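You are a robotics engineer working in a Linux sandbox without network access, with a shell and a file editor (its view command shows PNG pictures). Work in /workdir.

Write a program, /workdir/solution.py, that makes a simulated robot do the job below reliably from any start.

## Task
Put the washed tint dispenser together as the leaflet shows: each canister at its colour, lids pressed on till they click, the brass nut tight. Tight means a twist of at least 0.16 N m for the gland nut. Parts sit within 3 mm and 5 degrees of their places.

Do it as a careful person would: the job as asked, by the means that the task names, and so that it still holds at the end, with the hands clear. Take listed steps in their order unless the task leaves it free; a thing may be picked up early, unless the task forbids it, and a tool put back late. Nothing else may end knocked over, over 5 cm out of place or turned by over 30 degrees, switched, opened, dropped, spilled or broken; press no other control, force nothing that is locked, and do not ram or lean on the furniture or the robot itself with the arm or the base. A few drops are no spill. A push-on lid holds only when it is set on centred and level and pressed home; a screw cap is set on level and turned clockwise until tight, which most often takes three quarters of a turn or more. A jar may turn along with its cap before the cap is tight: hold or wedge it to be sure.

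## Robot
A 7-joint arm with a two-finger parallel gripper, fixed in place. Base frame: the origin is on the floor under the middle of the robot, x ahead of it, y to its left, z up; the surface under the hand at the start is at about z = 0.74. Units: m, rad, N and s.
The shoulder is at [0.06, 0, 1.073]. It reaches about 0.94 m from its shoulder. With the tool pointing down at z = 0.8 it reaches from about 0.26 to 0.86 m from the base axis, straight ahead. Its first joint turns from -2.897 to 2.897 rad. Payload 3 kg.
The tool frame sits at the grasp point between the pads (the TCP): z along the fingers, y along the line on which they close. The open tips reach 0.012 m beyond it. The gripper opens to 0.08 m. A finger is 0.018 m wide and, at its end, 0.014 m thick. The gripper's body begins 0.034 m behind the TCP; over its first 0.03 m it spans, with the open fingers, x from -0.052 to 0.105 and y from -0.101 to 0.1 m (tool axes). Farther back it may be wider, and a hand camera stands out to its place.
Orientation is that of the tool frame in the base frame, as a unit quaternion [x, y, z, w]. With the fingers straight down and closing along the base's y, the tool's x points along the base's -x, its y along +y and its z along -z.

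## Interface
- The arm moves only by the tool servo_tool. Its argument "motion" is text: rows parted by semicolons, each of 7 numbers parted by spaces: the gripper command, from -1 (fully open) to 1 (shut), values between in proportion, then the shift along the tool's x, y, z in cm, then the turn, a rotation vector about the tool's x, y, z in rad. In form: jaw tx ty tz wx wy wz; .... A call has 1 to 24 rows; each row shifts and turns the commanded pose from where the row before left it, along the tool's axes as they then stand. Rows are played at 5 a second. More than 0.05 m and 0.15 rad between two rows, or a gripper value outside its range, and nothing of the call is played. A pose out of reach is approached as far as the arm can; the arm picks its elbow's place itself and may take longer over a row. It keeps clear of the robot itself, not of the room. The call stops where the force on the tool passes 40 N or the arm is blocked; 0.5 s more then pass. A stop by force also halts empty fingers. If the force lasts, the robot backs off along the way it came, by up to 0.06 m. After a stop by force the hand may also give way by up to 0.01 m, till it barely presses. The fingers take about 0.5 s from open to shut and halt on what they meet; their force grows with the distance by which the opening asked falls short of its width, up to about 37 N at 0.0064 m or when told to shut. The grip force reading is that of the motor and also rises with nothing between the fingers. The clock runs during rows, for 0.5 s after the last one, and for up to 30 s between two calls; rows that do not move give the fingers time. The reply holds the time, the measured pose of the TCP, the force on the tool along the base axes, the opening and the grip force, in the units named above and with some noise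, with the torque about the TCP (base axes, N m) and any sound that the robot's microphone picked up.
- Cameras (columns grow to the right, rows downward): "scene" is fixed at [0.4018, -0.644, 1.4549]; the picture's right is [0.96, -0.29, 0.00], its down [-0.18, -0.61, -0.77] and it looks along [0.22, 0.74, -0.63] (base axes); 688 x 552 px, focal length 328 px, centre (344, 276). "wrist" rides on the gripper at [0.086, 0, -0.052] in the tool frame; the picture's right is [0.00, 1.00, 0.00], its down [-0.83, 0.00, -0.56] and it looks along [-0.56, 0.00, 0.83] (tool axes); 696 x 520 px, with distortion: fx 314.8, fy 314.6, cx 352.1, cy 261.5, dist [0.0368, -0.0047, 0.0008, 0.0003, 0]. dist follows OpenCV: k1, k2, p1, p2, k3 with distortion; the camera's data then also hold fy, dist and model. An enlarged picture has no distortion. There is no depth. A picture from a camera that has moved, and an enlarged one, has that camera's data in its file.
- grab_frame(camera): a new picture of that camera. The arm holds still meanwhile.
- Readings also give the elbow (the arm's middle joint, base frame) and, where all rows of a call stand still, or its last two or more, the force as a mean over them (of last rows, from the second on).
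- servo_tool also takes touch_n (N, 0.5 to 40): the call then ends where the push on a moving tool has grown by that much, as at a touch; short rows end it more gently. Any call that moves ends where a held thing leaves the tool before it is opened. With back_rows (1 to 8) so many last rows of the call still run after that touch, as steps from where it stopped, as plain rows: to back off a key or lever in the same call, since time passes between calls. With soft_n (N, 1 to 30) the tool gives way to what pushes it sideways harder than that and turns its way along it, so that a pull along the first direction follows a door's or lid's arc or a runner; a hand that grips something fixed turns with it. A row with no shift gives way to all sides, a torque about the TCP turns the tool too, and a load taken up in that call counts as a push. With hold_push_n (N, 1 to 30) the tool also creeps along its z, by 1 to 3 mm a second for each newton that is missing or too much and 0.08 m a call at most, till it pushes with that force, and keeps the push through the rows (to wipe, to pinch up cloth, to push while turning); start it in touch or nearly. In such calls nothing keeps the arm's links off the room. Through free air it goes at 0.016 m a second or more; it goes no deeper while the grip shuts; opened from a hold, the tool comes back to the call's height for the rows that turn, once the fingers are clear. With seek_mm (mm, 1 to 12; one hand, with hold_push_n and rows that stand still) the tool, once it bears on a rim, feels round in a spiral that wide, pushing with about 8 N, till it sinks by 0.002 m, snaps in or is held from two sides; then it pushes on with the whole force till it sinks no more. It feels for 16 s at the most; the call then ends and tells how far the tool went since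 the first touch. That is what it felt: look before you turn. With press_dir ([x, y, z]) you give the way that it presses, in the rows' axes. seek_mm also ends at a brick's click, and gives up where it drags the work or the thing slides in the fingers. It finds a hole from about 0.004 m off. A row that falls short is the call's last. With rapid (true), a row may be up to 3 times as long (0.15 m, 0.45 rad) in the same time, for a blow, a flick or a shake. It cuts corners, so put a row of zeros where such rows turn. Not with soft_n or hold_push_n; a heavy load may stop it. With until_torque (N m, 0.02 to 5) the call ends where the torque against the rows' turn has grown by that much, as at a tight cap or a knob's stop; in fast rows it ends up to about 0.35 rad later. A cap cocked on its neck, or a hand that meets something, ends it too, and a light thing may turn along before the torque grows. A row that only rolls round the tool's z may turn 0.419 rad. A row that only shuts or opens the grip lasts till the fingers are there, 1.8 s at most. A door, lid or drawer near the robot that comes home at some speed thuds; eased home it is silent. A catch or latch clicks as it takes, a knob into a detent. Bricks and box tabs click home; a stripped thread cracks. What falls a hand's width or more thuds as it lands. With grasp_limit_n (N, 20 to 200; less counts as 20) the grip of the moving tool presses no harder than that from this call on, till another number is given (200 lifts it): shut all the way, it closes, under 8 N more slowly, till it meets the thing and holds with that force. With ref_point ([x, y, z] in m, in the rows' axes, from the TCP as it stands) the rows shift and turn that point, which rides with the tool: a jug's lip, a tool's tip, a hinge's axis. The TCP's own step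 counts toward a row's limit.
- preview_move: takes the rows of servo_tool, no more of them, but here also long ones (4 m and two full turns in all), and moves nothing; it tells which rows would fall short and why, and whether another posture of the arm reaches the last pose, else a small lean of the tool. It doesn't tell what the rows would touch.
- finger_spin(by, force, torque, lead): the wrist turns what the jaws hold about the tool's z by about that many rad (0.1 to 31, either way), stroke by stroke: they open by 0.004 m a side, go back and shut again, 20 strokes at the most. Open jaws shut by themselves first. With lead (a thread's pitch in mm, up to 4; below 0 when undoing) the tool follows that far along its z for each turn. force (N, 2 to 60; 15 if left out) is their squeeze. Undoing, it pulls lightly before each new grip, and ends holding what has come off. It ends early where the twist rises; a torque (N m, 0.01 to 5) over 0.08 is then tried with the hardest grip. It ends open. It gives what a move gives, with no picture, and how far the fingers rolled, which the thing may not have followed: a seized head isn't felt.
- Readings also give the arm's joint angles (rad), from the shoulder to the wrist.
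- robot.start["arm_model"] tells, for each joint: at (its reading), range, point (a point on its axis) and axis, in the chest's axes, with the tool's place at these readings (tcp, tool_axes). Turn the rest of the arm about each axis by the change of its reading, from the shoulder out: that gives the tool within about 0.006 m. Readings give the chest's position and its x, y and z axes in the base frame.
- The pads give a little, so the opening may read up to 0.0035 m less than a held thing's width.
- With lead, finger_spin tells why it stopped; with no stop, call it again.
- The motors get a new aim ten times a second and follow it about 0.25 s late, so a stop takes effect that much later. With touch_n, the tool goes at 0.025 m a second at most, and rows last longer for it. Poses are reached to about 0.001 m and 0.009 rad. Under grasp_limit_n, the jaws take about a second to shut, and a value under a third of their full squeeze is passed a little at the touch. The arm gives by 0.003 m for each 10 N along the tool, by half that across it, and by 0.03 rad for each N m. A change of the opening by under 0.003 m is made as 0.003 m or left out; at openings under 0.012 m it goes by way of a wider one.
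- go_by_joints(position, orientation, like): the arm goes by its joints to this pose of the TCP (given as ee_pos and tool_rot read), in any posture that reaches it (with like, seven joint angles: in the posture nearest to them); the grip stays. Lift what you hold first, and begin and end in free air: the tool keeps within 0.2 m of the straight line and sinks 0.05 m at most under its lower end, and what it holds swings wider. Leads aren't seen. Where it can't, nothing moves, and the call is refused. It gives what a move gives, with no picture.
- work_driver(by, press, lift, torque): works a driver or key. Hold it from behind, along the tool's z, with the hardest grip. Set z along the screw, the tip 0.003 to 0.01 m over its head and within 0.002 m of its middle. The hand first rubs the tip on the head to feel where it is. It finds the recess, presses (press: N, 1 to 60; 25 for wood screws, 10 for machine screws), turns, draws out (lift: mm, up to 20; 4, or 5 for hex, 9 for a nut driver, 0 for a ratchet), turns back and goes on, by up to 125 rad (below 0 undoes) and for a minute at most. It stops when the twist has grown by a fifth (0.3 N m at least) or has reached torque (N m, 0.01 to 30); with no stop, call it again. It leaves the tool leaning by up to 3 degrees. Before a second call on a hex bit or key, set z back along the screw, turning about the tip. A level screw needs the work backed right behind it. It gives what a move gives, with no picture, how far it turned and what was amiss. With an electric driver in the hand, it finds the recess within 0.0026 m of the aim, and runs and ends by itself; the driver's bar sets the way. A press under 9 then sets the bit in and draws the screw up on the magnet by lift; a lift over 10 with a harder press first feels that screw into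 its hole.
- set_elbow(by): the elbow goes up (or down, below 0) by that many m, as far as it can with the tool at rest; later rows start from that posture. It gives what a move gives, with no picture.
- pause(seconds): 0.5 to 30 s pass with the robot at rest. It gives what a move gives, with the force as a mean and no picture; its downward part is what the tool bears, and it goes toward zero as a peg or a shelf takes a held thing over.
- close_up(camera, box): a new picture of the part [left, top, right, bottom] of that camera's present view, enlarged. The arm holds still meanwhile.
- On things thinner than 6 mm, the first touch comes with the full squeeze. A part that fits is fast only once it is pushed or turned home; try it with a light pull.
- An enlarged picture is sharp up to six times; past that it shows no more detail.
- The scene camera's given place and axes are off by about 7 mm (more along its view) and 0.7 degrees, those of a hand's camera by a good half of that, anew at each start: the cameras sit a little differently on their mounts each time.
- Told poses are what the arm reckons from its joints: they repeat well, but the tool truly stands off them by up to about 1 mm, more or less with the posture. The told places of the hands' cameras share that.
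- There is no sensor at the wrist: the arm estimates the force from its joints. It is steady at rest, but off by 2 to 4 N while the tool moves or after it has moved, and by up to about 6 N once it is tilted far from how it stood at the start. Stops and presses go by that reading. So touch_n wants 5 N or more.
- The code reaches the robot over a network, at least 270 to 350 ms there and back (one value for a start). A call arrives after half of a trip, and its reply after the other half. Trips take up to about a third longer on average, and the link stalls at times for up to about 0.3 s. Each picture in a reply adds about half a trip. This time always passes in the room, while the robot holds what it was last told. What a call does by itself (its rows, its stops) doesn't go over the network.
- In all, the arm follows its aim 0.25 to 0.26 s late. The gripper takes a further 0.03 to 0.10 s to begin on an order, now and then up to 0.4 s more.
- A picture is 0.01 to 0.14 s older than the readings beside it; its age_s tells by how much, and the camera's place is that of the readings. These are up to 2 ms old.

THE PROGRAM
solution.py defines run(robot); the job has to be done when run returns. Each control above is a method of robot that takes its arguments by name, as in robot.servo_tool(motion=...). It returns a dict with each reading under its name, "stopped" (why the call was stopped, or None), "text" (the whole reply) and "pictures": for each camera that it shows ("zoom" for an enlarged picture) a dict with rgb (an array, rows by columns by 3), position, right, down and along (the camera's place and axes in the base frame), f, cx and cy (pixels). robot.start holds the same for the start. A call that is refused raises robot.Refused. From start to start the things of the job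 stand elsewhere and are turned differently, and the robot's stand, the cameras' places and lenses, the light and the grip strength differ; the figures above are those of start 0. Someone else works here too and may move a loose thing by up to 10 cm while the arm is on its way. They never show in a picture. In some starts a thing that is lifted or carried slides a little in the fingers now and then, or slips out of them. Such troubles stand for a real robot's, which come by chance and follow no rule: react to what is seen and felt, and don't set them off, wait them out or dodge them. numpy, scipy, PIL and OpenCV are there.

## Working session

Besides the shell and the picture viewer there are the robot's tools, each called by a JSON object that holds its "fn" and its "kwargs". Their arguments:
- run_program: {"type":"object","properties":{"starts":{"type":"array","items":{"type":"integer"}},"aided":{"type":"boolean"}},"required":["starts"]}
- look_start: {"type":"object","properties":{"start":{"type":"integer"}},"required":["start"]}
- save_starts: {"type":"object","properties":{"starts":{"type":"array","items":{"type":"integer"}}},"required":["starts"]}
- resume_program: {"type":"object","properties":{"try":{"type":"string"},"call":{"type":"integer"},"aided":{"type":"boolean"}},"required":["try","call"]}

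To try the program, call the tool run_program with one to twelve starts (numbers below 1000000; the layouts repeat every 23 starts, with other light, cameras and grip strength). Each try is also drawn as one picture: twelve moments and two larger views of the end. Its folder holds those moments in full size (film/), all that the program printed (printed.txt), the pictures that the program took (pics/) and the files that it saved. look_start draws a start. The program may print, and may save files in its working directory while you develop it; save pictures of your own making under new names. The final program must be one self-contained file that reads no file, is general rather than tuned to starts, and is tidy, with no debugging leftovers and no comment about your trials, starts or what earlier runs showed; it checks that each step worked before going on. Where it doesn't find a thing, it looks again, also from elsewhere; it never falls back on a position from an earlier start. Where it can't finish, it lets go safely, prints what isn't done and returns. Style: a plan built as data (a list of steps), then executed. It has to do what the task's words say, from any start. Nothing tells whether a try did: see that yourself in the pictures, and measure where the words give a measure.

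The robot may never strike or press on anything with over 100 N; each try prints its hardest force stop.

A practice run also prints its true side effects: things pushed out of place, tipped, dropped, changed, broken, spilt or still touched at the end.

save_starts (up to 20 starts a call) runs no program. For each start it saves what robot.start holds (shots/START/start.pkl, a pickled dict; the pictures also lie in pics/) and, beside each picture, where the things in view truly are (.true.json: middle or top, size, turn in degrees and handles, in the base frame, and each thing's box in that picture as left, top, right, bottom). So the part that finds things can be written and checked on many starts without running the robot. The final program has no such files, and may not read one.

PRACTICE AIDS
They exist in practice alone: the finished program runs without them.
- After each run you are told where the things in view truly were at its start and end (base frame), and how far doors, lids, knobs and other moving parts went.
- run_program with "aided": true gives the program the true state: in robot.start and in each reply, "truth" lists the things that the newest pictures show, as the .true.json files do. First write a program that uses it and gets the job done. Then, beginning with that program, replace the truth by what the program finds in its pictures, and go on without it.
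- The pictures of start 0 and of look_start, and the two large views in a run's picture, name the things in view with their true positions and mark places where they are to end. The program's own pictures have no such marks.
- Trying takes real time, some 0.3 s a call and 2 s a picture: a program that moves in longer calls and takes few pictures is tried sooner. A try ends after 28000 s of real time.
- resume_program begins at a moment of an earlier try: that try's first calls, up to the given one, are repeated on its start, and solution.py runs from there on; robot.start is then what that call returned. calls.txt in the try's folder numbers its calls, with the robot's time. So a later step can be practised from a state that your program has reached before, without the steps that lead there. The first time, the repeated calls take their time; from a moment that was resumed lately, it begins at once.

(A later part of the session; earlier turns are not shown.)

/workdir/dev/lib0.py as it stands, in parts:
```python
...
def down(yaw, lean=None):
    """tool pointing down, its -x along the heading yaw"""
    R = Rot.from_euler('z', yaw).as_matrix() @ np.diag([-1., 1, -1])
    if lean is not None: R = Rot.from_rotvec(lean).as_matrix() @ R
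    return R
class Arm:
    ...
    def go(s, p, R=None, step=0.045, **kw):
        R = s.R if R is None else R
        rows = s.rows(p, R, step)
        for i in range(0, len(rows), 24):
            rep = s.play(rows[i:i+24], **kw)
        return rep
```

View /workdir/pics/a.png

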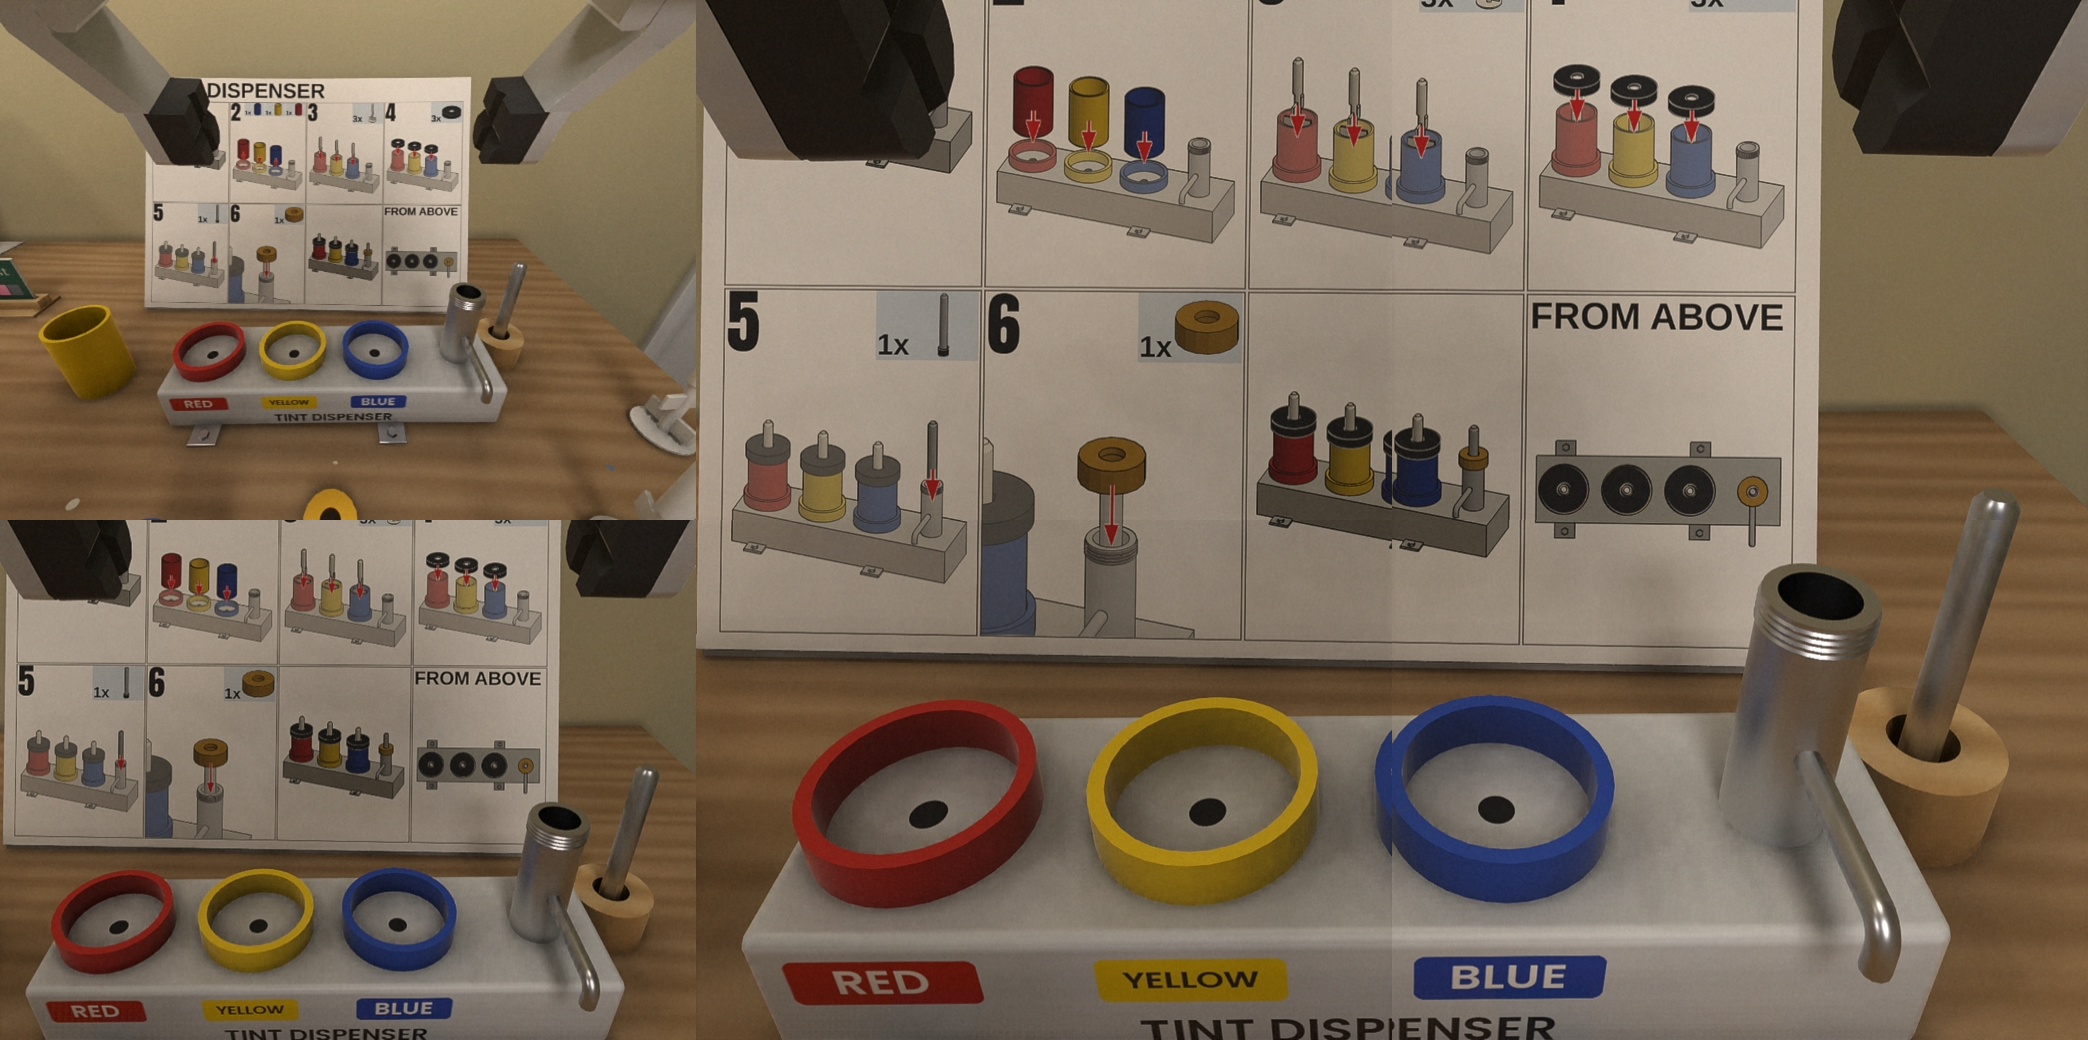

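```bash
cd /workdir; cat >> dev/lib0.py <<'EOF'
CAM_T=np.array([0.086,0,-0.052]); CAM_A=np.array([-0.5622,0,0.827])
def look_pose(target, dist, yaw, pitch):
    """camera at dist from the target, looking at it; pitch = angle of the view from the vertical"""
    R = Rot.from_euler('z', yaw).as_matrix() @ Rot.from_euler('y', -(pitch-0.597)).as_matrix() @ np.diag([-1.,1,-1])
    return np.array(target) - R@CAM_A*dist - R@CAM_T, R
def proj(pic, P):
    d=np.array(P)-pic['position']; z=d@pic['along']
    return np.array([pic['cx']+pic['f']*(d@pic['right'])/z, pic['cy']+pic['f']*(d@pic['down'])/z]), z
LOG=[]
def shot(a, tag, target=None, size=None, cam='wrist'):
    rep=a.r.grab_frame(camera=cam); pic=rep['pictures'][cam]
    LOG.append((tag,cam,pic,a.p.copy(),a.R.copy(),a.last.get('joint angles')))
    if target is not None:
        for t in np.atleast_2d(target):
            c,z=proj(pic,t); h=size*pic['f']/z/2; H,W=pic['rgb'].shape[:2]
            box=[max(0,c[0]-h*1.33),max(0,c[1]-h),min(W,c[0]+h*1.33),min(H,c[1]+h)]
            try:
                z=a.r.close_up(camera=cam,box=[int(b) for b in box])['pictures']['zoom']
                LOG.append((tag,'zoom',z,a.p.copy(),a.R.copy(),a.last.get('joint angles')))
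            except Exception as e: print(tag,e)
    return rep
def dump(): pickle.dump(LOG,open('log.pkl','wb'))
EOF
cat > dev/e2.py <<'EOF'
def run(robot):
    a = Arm(robot)
    B=np.array([0.735,-0.14,0.79])
    first=True
    for yaw,pitch,dist in [(0,0.6,0.3),(0.8,0.6,0.3),(1.57,0.6,0.28),(1.57,0.1,0.3),(0,0.1,0.3),(-0.8,0.6,0.3),(-1.57,0.6,0.28),(-1.57,0.1,0.3),(-0.5,0.9,0.36),(0.5,0.9,0.36)]:
        p,R=look_pose(B,dist,yaw,pitch)
        rep=a.go(p,R); print(yaw,pitch,p,a.p,rep['stopped'],rep['joint angles'])
        rep=shot(a,'base',[[0.735,-0.11,0.795],[0.735,-0.25,0.83]],0.1)
        if first: print(rep.keys()); first=False
    for name,T,size in [('can',[0.555,-0.062,0.78],0.11),('lid',[0.442,-0.195,0.746],0.07),('nut',[0.601,-0.149,0.747],0.05),('paddle',[0.527,-0.257,0.794],0.13),('plunger',[0.757,-0.325,0.80],0.14)]:
        for yaw,pitch,dist in [(0,0.1,0.26),(0,0.7,0.26),(0.9,0.7,0.26),(-0.3,1.0,0.34)]:
            p,R=look_pose(T,dist,yaw,pitch)
            rep=a.go(p,R); print(name,yaw,pitch,p,a.p,rep['stopped'])
            shot(a,name,T,size)
    for yaw in (0,-0.785,-1.57,1.57):
        a.go([0.5,-0.2,1.0],down(yaw))
        shot(a,'grip',[0.5,-0.2,1.07],0.3,cam='scene')
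    dump()
EOF
cat dev/lib0.py dev/e2.py > solution.py
```

```text
(no output)
```

{"fn": "run_program", "kwargs": {"starts": [1], "aided": true}}

```text
start 1: the program ran to its end; ended at 128 s after 112 calls; force stops 0; side effects: none; picture: runs/005_start1/film.png
truly, at the start (base frame, m): red tint canister middle [0.551, 0.039, 0.777], turned -52.0 degrees; stirring paddle middle [0.588, -0.335, 0.794], turned -113.0 degrees; yellow tint canister middle [0.728, 0.082, 0.777], turned -104.0 degrees; stirring paddle middle [0.527, -0.257, 0.794], turned 62.0 degrees; blue tint canister middle [0.555, -0.062, 0.777], turned 73.0 degrees; stirring paddle middle [0.67, -0.43, 0.794], turned -175.0 degrees; pump plunger middle [0.757, -0.325, 0.801], turned -68.0 degrees; canister lid middle [0.48, 0.145, 0.746], turned -160.0 degrees; canister lid middle [0.45, -0.027, 0.746], turned 160.0 degrees; canister lid middle [0.442, -0.195, 0.746], turned -152.0 degrees; gland nut middle [0.601, -0.149, 0.747], turned 105.0 degrees
truly, at the end (base frame, m): red tint canister middle [0.551, 0.039, 0.777], turned -52.0 degrees; stirring paddle middle [0.588, -0.335, 0.794], turned -113.0 degrees; yellow tint canister middle [0.728, 0.082, 0.777], turned -104.0 degrees; stirring paddle middle [0.527, -0.257, 0.794], turned 62.0 degrees; blue tint canister middle [0.555, -0.062, 0.777], turned 73.0 degrees; stirring paddle middle [0.67, -0.43, 0.794], turned -175.0 degrees; pump plunger middle [0.757, -0.325, 0.801], turned -68.0 degrees; canister lid middle [0.48, 0.145, 0.746], turned -160.0 degrees; canister lid middle [0.45, -0.027, 0.746], turned 160.0 degrees; canister lid middle [0.442, -0.195, 0.746], turned -152.0 degrees; gland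 nut middle [0.601, -0.149, 0.747], turned 105.0 degrees; plunger holder middle [0.757, -0.325, 0.755], turned -68.0 degrees
['stopped', 'text', 'taken', 'truth', 'pictures'])
0.8 0.6 [ 0.677  -0.1997  0.9859] [ 0.6763 -0.1992  0.9863] None [-0.738, 0.419, 0.48, 1.775, -0.223, 0.997, -0.977]
1.57 0.6 [ 0.7349 -0.212   0.9693] [ 0.7352 -0.212   0.9685] None [-0.726, 0.663, 0.548, 1.473, -0.36, 1.11, -1.679]
1.57 0.1 [ 0.735  -0.1192  1.0018] [ 0.7359 -0.1198  1.0004] None [-0.421, 0.522, 0.442, 1.604, -0.785, 1.178, -1.241]
0 0.1 [ 0.7558 -0.14    1.0018] [ 0.7477 -0.134   1.001 ] None [-0.162, 1.131, 0.194, 0.438, -0.415, 2.016, -0.538]
-0.8 0.6 [ 0.677  -0.0803  0.9859] [ 0.6768 -0.0806  0.9863] None [-0.195, 0.307, 0.073, 1.885, -0.033, 0.951, 0.698]
-1.57 0.6 [ 0.7349 -0.068   0.9693] [ 0.7353 -0.0675  0.9693] None [-0.07, 0.492, -0.033, 1.646, 0.01, 1.002, 1.461]
-1.57 0.1 [ 0.735  -0.1608  1.0018] [ 0.7353 -0.1605  1.001 ] None [-0.41, 0.63, 0.073, 1.353, 0.436, 1.361, 1.08]
-0.5 0.9 [ 0.5732 -0.0516  0.9898] [ 0.573  -0.0506  0.991 ] None [-0.216, -0.084, 0.127, 2.485, -0.241, 0.473, 0.614]
0.5 0.9 [ 0.5732 -0.2284  0.9898] [ 0.5722 -0.2287  0.99  ] None [-0.309, 0.077, -0.155, 2.246, 0.414, 0.693, -1.267]
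can 0 0.1 [ 0.5798 -0.062   0.952 ] [ 0.5806 -0.0625  0.9514] None
can 0 0.7 [ 0.4784 -0.062   0.936 ] [ 0.4796 -0.062   0.9362] None
can 0.9 0.7 [ 0.5074 -0.122   0.936 ] [ 0.5068 -0.1214  0.9363] None
can -0.3 1.0 [ 0.3767 -0.0069  0.9496] [ 0.3863 -0.0158  0.9475] None
lid 0 0.1 [ 0.4668 -0.195   0.918 ] [ 0.4674 -0.1952  0.9174] None
lid 0 0.7 [ 0.3654 -0.195   0.902 ] [ 0.3655 -0.1944  0.9015] None
lid 0.9 0.7 [ 0.3944 -0.255   0.902 ] [ 0.3944 -0.2563  0.902 ] None
lid -0.3 1.0 [ 0.2637 -0.1399  0.9156] [ 0.3083 -0.1766  0.9114] None
nut 0 0.1 [ 0.6258 -0.149   0.919 ] [ 0.6259 -0.1488  0.919 ] None
nut 0 0.7 [ 0.5244 -0.149   0.903 ] [ 0.5239 -0.1488  0.902 ] None
nut 0.9 0.7 [ 0.5534 -0.209   0.903 ] [ 0.5536 -0.2089  0.9031] None
nut -0.3 1.0 [ 0.4227 -0.0939  0.9166] [ 0.4225 -0.0944  0.9167] None
paddle 0 0.1 [ 0.5518 -0.257   0.966 ] [ 0.5533 -0.2564  0.9661] None
paddle 0 0.7 [ 0.4504 -0.257   0.95  ] [ 0.4501 -0.2572  0.9488] None
paddle 0.9 0.7 [ 0.4794 -0.317   0.95  ] [ 0.4794 -0.3166  0.9503] None
paddle -0.3 1.0 [ 0.3487 -0.2019  0.9636] [ 0.3491 -0.2015  0.9643] None
plunger 0 0.1 [ 0.7818 -0.325   0.972 ] [ 0.7161 -0.3047  0.9681] None
plunger 0 0.7 [ 0.6804 -0.325   0.956 ] [ 0.6811 -0.3252  0.9559] None
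plunger 0.9 0.7 [ 0.7094 -0.385   0.956 ] [ 0.7097 -0.3844  0.9562] None
plunger -0.3 1.0 [ 0.5787 -0.2699  0.9696] [ 0.5786 -0.2705  0.9686] None
```

```bash
cd /workdir; ls runs/005_start1; cat > dev/mont.py <<'EOF'
import cv2, numpy as np
def mont(ims, name, cols=4, w=520, h=390, labels=None):
    out=[]
    for i,im in enumerate(ims):
        s=min(w/im.shape[1],h/im.shape[0]); im=cv2.resize(im,None,fx=s,fy=s,interpolation=cv2.INTER_AREA if s<1 else cv2.INTER_CUBIC)
        t=np.zeros((h,w,3),np.uint8); t[:min(h,im.shape[0]),:min(w,im.shape[1])]=im[:h,:w]
        cv2.putText(t,str(labels[i] if labels else i),(4,18),0,0.6,(255,255,0),2); out.append(t)
    while len(out)%cols: out.append(np.zeros((h,w,3),np.uint8))
    cv2.imwrite(name,np.vstack([np.hstack(out[i:i+cols]) for i in range(0,len(out),cols)])[:,:,::-1])
EOF
python3 -c "
import pickle,sys; sys.path.insert(0,'dev')
from mont import *
L=pickle.load(open('runs/005_start1/log.pkl','rb'))
idx=[i for i,l in enumerate(L) if l[1]=='zoom' and l[0] in ('can','lid','nut','paddle','plunger')]
mont([L[i][2]['rgb'][::-1,::-1] for i in idx],'pics/a.png',4,480,360,idx)
idx=[i for i,l in enumerate(L) if l[1]=='zoom' and l[0]=='grip']
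mont([L[i][2]['rgb'] for i in idx],'pics/b.png',2,690,520,idx)
"
```

```text
calls.txt
film
film.png
log.pkl
pics
printed.txt
solution.py
```

View /workdir/pics/a.png

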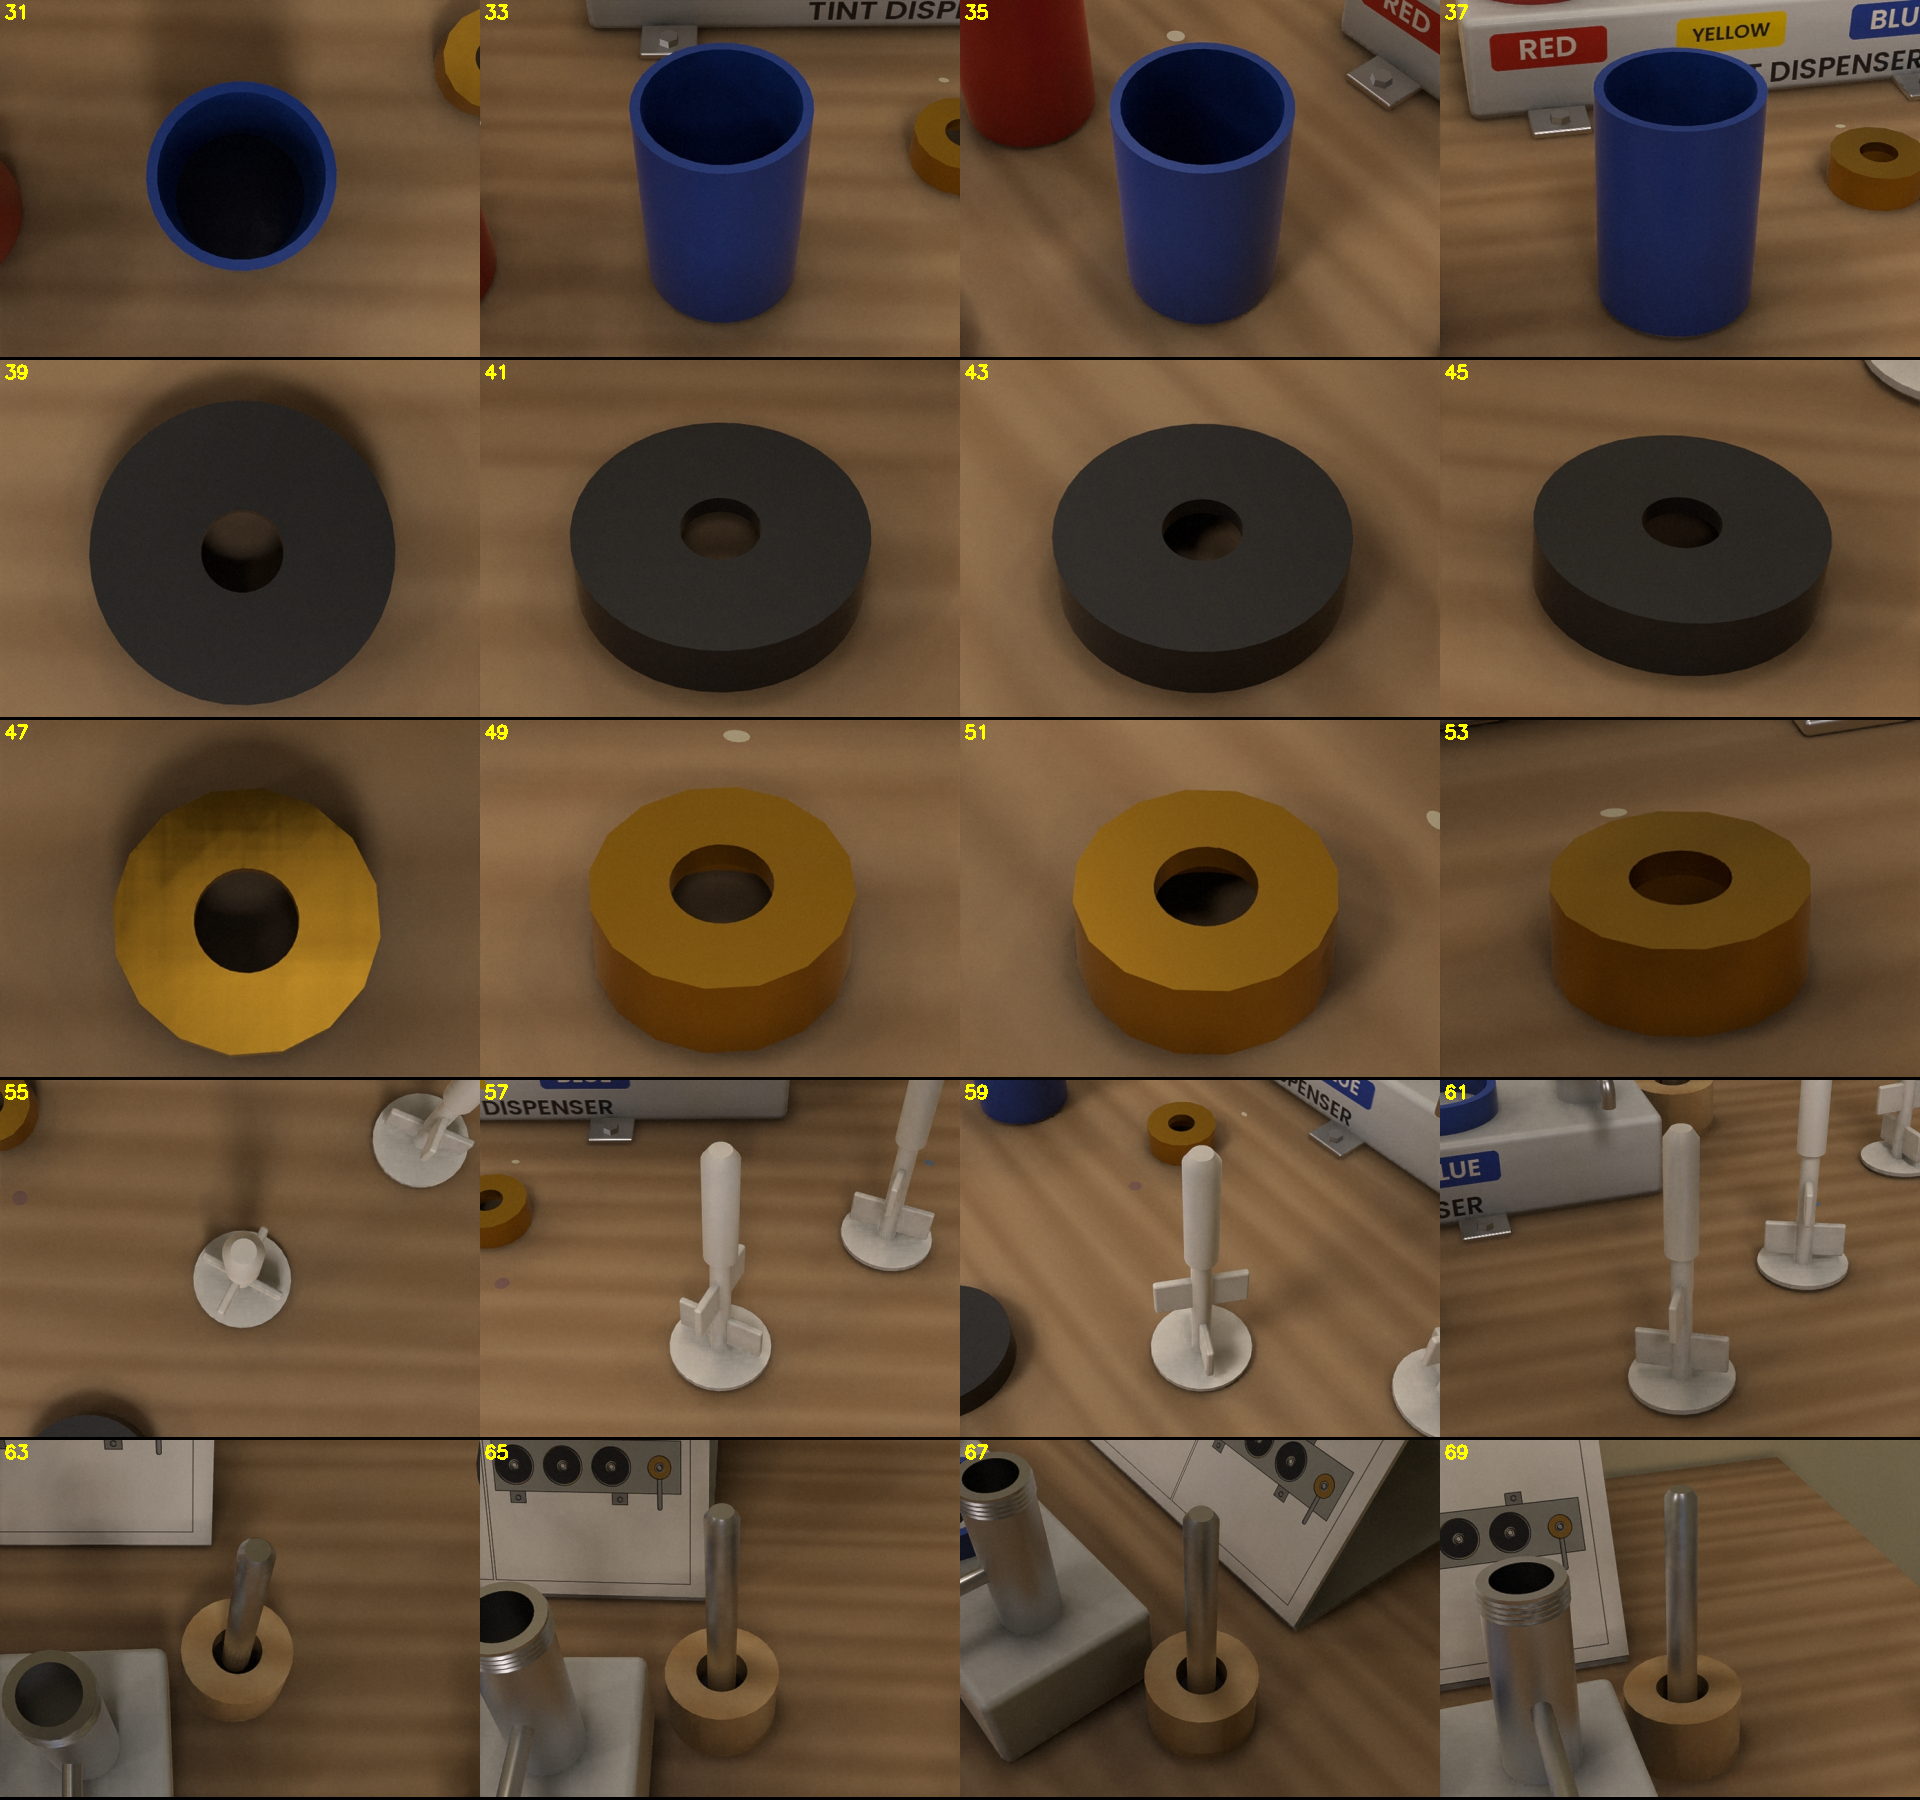

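View /workdir/pics/b.png

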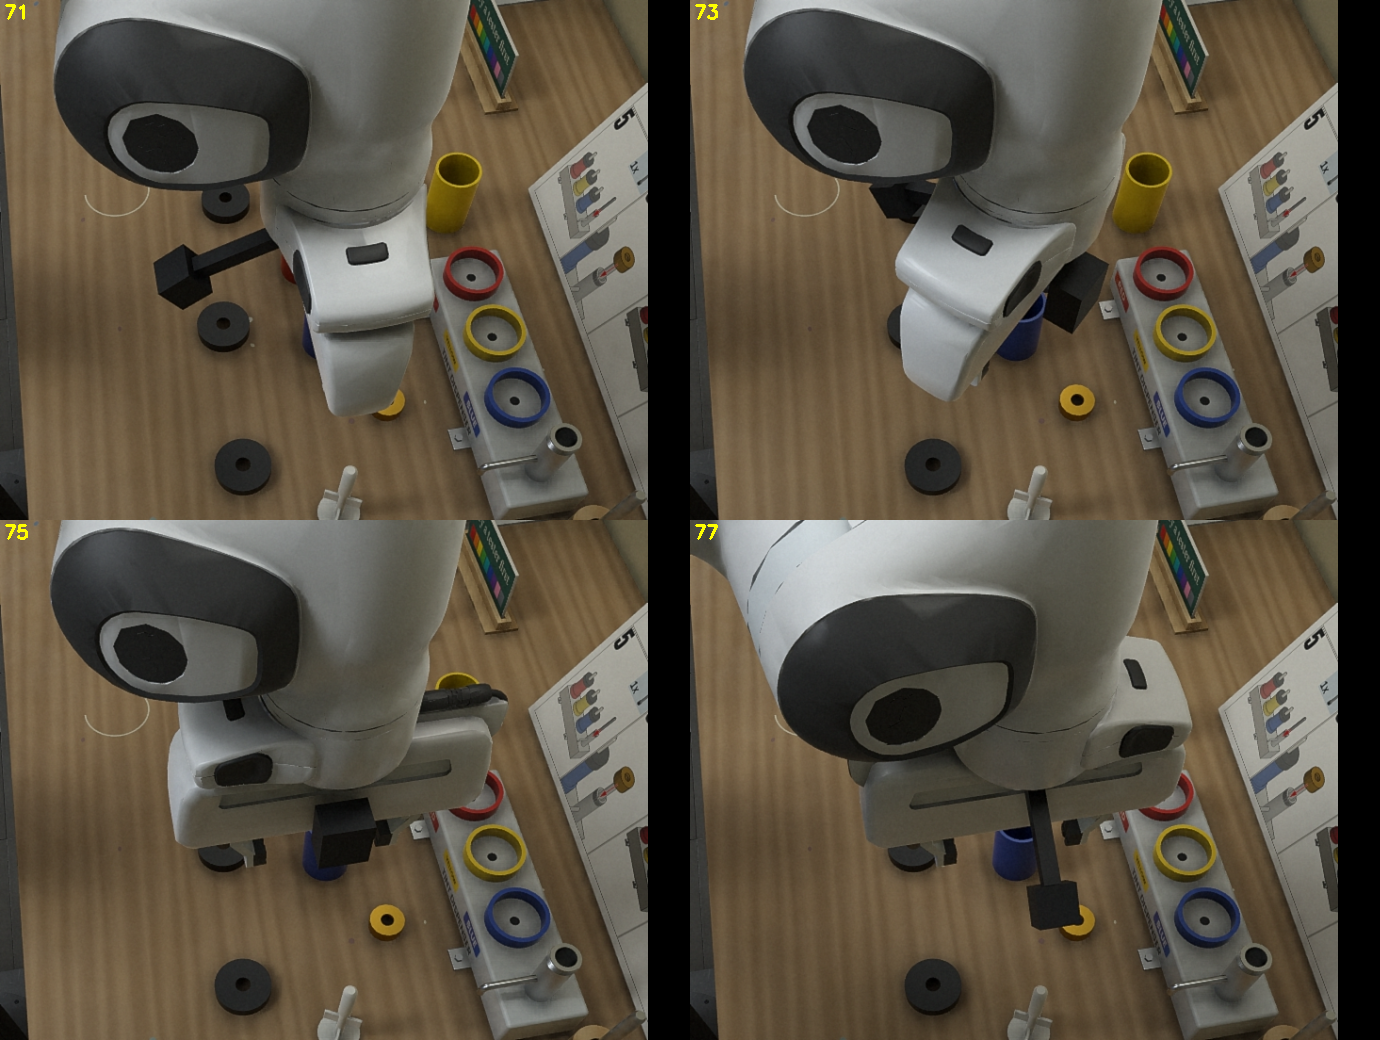

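```bash
cd /workdir; cat > dev/ba.py <<'EOF'
import pickle, sys, numpy as np, cv2
from scipy.spatial.transform import Rotation as Rot
from scipy.optimize import least_squares
np.set_printoptions(precision=4, suppress=True, linewidth=160)
L=pickle.load(open(sys.argv[1],'rb'))
W=[l for l in L if l[1]=='wrist']
for l in W[:3]:
    p=l[2]; Rc=np.c_[p['right'],p['down'],p['along']]
    print(l[4].T@(p['position']-l[3]), (l[4].T@Rc).ravel(), p['f'],p['fy'],p['cx'],p['cy'],p['dist'])
sift=cv2.SIFT_create(3000,contrastThreshold=0.015)
F=[]
for l in W:
    p=l[2]; g=cv2.cvtColor(p['rgb'],cv2.COLOR_RGB2GRAY)
    k,d=sift.detectAndCompute(g,None); uv=np.array([q.pt for q in k])-0.25
    K=np.array([[p['f'],0,p['cx']],[0,p['fy'],p['cy']],[0,0,1]])
    n=cv2.undistortPoints(uv[:,None],K,p['dist'])[:,0]
    U,_,Vt=np.linalg.svd(np.c_[p['right'],p['down'],p['along']])
    F.append((np.c_[n,np.ones(len(n))],d,p['position'],U@Vt))
bf=cv2.BFMatcher(); M=[]
def epi(x,ra,rb,pa,Ra,pb,Rb):
    dR=Rot.from_rotvec(x[3:6]).as_matrix()
    a=ra@(Ra@dR).T; b=rb@(Rb@dR).T; t=(pb+Rb@x[:3])-(pa+Ra@x[:3]); t=t/np.linalg.norm(t)
    na=np.cross(t,a); nb=np.cross(t,b)
    return np.sum(na*b,1)/np.sqrt(np.sum(na**2,1)+np.sum(nb**2,1))*315
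for i in range(len(F)):
    for j in range(i):
        if np.linalg.norm(F[i][2]-F[j][2])<0.04: continue
        m=[a for a,b in bf.knnMatch(F[i][1],F[j][1],k=2) if a.distance<0.7*b.distance]
        if len(m)<10: continue
        ra=F[i][0][[a.queryIdx for a in m]]; rb=F[j][0][[a.trainIdx for a in m]]
        ok=(np.abs(epi(np.zeros(6),ra,rb,*F[i][2:],*F[j][2:]))<10)&(np.linalg.norm(ra-rb,axis=1)>0.02)
        if ok.sum()>=8: M.append((i,j,ra[ok],rb[ok]))
print(len(M),sum(len(m[2]) for m in M))
res=lambda x:np.concatenate([epi(x,ra,rb,*F[i][2:],*F[j][2:]) for i,j,ra,rb in M])
print(np.median(np.abs(res(np.zeros(6)))))
s=least_squares(res,np.zeros(6),loss='soft_l1',f_scale=0.3,x_scale=0.01)
print(s.x*1000,np.median(np.abs(res(s.x))))
def res2(x): return np.concatenate([epi(x,ra*[1+x[8],1+x[8],1]+[x[6],x[7],0],rb*[1+x[8],1+x[8],1]+[x[6],x[7],0],*F[i][2:],*F[j][2:]) for i,j,ra,rb in M])
s=least_squares(res2,np.zeros(9),loss='soft_l1',f_scale=0.3,x_scale=0.01)
print(s.x*1000,s.x[6:8]*315,np.median(np.abs(res2(s.x))))
EOF
python3 dev/ba.py runs/005_start1/log.pkl; python3 -c "
import pickle
for s in range(0,23,3):
    p=pickle.load(open(f'/workdir/shots/{s}/start.pkl','rb'))['pictures']['wrist']; print({k:p[k] for k in ('f','fy','cx','cy','dist')})"
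```

```text
[ 0.0868  0.0003 -0.0522] [-0.0003 -0.8271 -0.5619  1.      0.0008 -0.0015  0.0016 -0.5619  0.8271] 314.8 314.6 352.1 261.5 [ 0.0368 -0.0047  0.0008  0.0003  0.    ]
[ 0.087   0.0007 -0.0514] [-0.0048 -0.8268 -0.5624  1.     -0.0034 -0.0034  0.0009 -0.5623  0.8268] 314.8 314.6 352.1 261.5 [ 0.0368 -0.0047  0.0008  0.0003  0.    ]
[ 0.0867  0.0009 -0.0521] [-0.0023 -0.8278 -0.561   1.     -0.0017 -0.0017  0.0004 -0.561   0.8278] 314.8 314.6 352.1 261.5 [ 0.0368 -0.0047  0.0008  0.0003  0.    ]
338 14890
0.9806943471907232
[ 1.6695  2.6751  3.5217 -6.1564 -2.7771  7.2358] 0.2981882691727952
[ 1.5636  2.4376  2.1185 -8.4761 -2.4116  7.2797 -0.0556 -1.5814 -4.9639] [-0.0175 -0.4981] 0.29732759065847325
{'f': 314.8, 'fy': 314.6, 'cx': 352.1, 'cy': 261.5, 'dist': array([ 0.0368, -0.0047,  0.0008,  0.0003,  0.    ])}
{'f': 314.8, 'fy': 314.6, 'cx': 352.1, 'cy': 261.5, 'dist': array([ 0.0368, -0.0047,  0.0008,  0.0003,  0.    ])}
{'f': 314.8, 'fy': 314.6, 'cx': 352.1, 'cy': 261.5, 'dist': array([ 0.0368, -0.0047,  0.0008,  0.0003,  0.    ])}
{'f': 314.8, 'fy': 314.6, 'cx': 352.1, 'cy': 261.5, 'dist': array([ 0.0368, -0.0047,  0.0008,  0.0003,  0.    ])}
{'f': 314.8, 'fy': 314.6, 'cx': 352.1, 'cy': 261.5, 'dist': array([ 0.0368, -0.0047,  0.0008,  0.0003,  0.    ])}
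{'f': 314.8, 'fy': 314.6, 'cx': 352.1, 'cy': 261.5, 'dist': array([ 0.0368, -0.0047,  0.0008,  0.0003,  0.    ])}
{'f': 314.8, 'fy': 314.6, 'cx': 352.1, 'cy': 261.5, 'dist': array([ 0.0368, -0.0047,  0.0008,  0.0003,  0.    ])}
{'f': 314.8, 'fy': 314.6, 'cx': 352.1, 'cy': 261.5, 'dist': array([ 0.0368, -0.0047,  0.0008,  0.0003,  0.    ])}
```

```bash
cd /workdir; cat > dev/vis0.py <<'EOF'
import numpy as np, cv2
from scipy.spatial.transform import Rotation as Rot
from scipy.optimize import least_squares
from scipy.ndimage import map_coordinates, gaussian_filter1d
np.set_printoptions(precision=4, suppress=True, linewidth=160)
class View:
    def __init__(s,pic):
        s.rgb=pic['rgb']; s.img=cv2.GaussianBlur(np.sqrt(pic['rgb'].astype(np.float32)+8),(0,0),0.8)
        U,_,Vt=np.linalg.svd(np.c_[pic['right'],pic['down'],pic['along']]); s.R0=U@Vt; s.p0=np.array(pic['position'])
        s.f=np.array([pic['f'],pic.get('fy',pic['f'])]); s.c=np.array([pic['cx'],pic['cy']]); s.dist=pic.get('dist'); s.mount(np.zeros(6))
    def mount(s,x): s.R=s.R0@Rot.from_rotvec(x[3:6]).as_matrix(); s.p=s.p0+s.R0@x[:3]
    def project(s,P):
        q=(P-s.p)@s.R; n=q[...,:2]/q[...,2:]
        if s.dist is not None:
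            k1,k2,p1,p2,k3=s.dist; x,y=n[...,0],n[...,1]; r=x*x+y*y; g=1+r*(k1+r*(k2+r*k3))
            n=np.stack([x*g+2*p1*x*y+p2*(r+2*x*x),y*g+p1*(r+2*y*y)+2*p2*x*y],-1)
        return n*s.f+s.c-OFF
    def ray(s,uv):
        n=(np.array(uv,float)+OFF-s.c)/s.f; d=s.R@np.r_[n,1]; return d/np.linalg.norm(d)
    def edges(s,uv,nrm,reach):
        t=np.arange(-reach-1,reach+1.01,0.5); tan=nrm[:,::-1]*[1,-1]
        prof=0
        for k in (-1.5,0,1.5):
            q=(uv[:,None]+t[None,:,None]*nrm[:,None]+k*tan[:,None]).astype(np.float32)
            prof=prof+cv2.remap(s.img,q[...,0],q[...,1],cv2.INTER_LINEAR,borderMode=cv2.BORDER_REPLICATE)/3
        g=np.linalg.norm(prof[:,2:]-prof[:,:-2],axis=2); t=t[1:-1]
        i=np.clip(np.argmax(g,1),1,len(t)-2); r=np.arange(len(i)); a,b,c=g[r,i-1],g[r,i],g[r,i+1]
        ok=(b>=a)&(b>=c)&(b>0.12)&(uv>2).all(1)&(uv<np.array(s.img.shape[1::-1])-3).all(1)
        return t[i]+0.25*(a-c)/np.minimum(a-2*b+c,-1e-6),b*ok
OFF=0.5
def circle(c,r,n=60):
    a=np.arange(n)*2*np.pi/n; return np.array(c)+r*np.c_[np.cos(a),np.sin(a),0*a], np.c_[-np.sin(a),np.cos(a),0*a]
def fit(views,model,x0,reaches,scale=1e-3,prior=None):
    """model(x,view)->(P,T); may set the mount"""
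    x=np.array(x0,float)
    for reach in reaches:
        obs=[]
        for v in views:
            P,T=model(x,v); uv=v.project(P); t=v.project(P+1e-4*T)-uv; n=t[:,::-1]*[1,-1]/np.linalg.norm(t,axis=1)[:,None]
            k=v.f[0]/np.linalg.norm(P.mean(0)-v.p)/1000
            d,w=v.edges(uv,n,max(2,round(reach*k))); obs.append((uv+d[:,None]*n,n,np.minimum(w,0.5)*2/k))
        def res(x): return np.concatenate([np.sum((v.project(model(x,v)[0])-e)*n,1)*w for v,(e,n,w) in zip(views,obs)]+([prior(x)] if prior else []))
        x=least_squares(res,x,loss='cauchy',f_scale=max(reach/5,0.1),x_scale=scale,max_nfev=12).x
    r=res(x); return x,np.median(np.abs(r[r!=0]))
def draw(v,P):
    im=v.rgb.copy()
    for u in v.project(P): cv2.circle(im,tuple(np.int32(np.round(u*16))),16,(0,255,0),-1,cv2.LINE_AA,4)
    return im
def tri(pairs):
    A=0;b=0
    for v,uv in pairs:
        d=v.ray(uv); M=np.eye(3)-np.outer(d,d); A=A+M; b=b+M@v.p
    return np.linalg.solve(A,b)
EOF
cat > dev/m1.py <<'EOF'
import sys,pickle; sys.path.insert(0,'dev')
from vis0 import *; from mont import *
L=pickle.load(open('runs/005_start1/log.pkl','rb'))
X=np.array([1.6695,2.6751,3.5217,-6.1564,-2.7771,7.2358])/1000
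V={i:View(l[2]) for i,l in enumerate(L)}
for v in V.values(): v.mount(X)
idx=[i for i in range(30) if i%3]
mont([V[i].rgb for i in idx],'pics/a.png',5,400,300,idx)
# ring centres from colour
for name,f in [('red',lambda r,g,b:(r>2.5*g)&(r>50)),('yel',lambda r,g,b:(g>3*b)&(g>0.7*r)&(r>60)),('blue',lambda r,g,b:(b>1.8*r)&(b>50))]:
    prs=[]
    for i in (9,12,21):
        v=V[i]; m=f(*np.moveaxis(v.rgb.astype(float),2,0)).astype(np.uint8)
        n,lab,st,ce=cv2.connectedComponentsWithStats(m)
        c=v.project(np.array([0.735,{'red':-0.03,'yel':-0.1,'blue':-0.17}[name],0.79]))
        k=min([k for k in range(1,n) if st[k,4]>200],key=lambda k:np.linalg.norm(ce[k]-c))
        prs.append((v,st[k,:2]+st[k,2:4]/2))
    print(name,tri(prs))
EOF
python3 dev/m1.py
```

```text
red [ 0.7152 -0.0374  0.7965]
yel [ 0.7134 -0.1154  0.8212]
blue [ 0.7151 -0.1875  0.8055]
```

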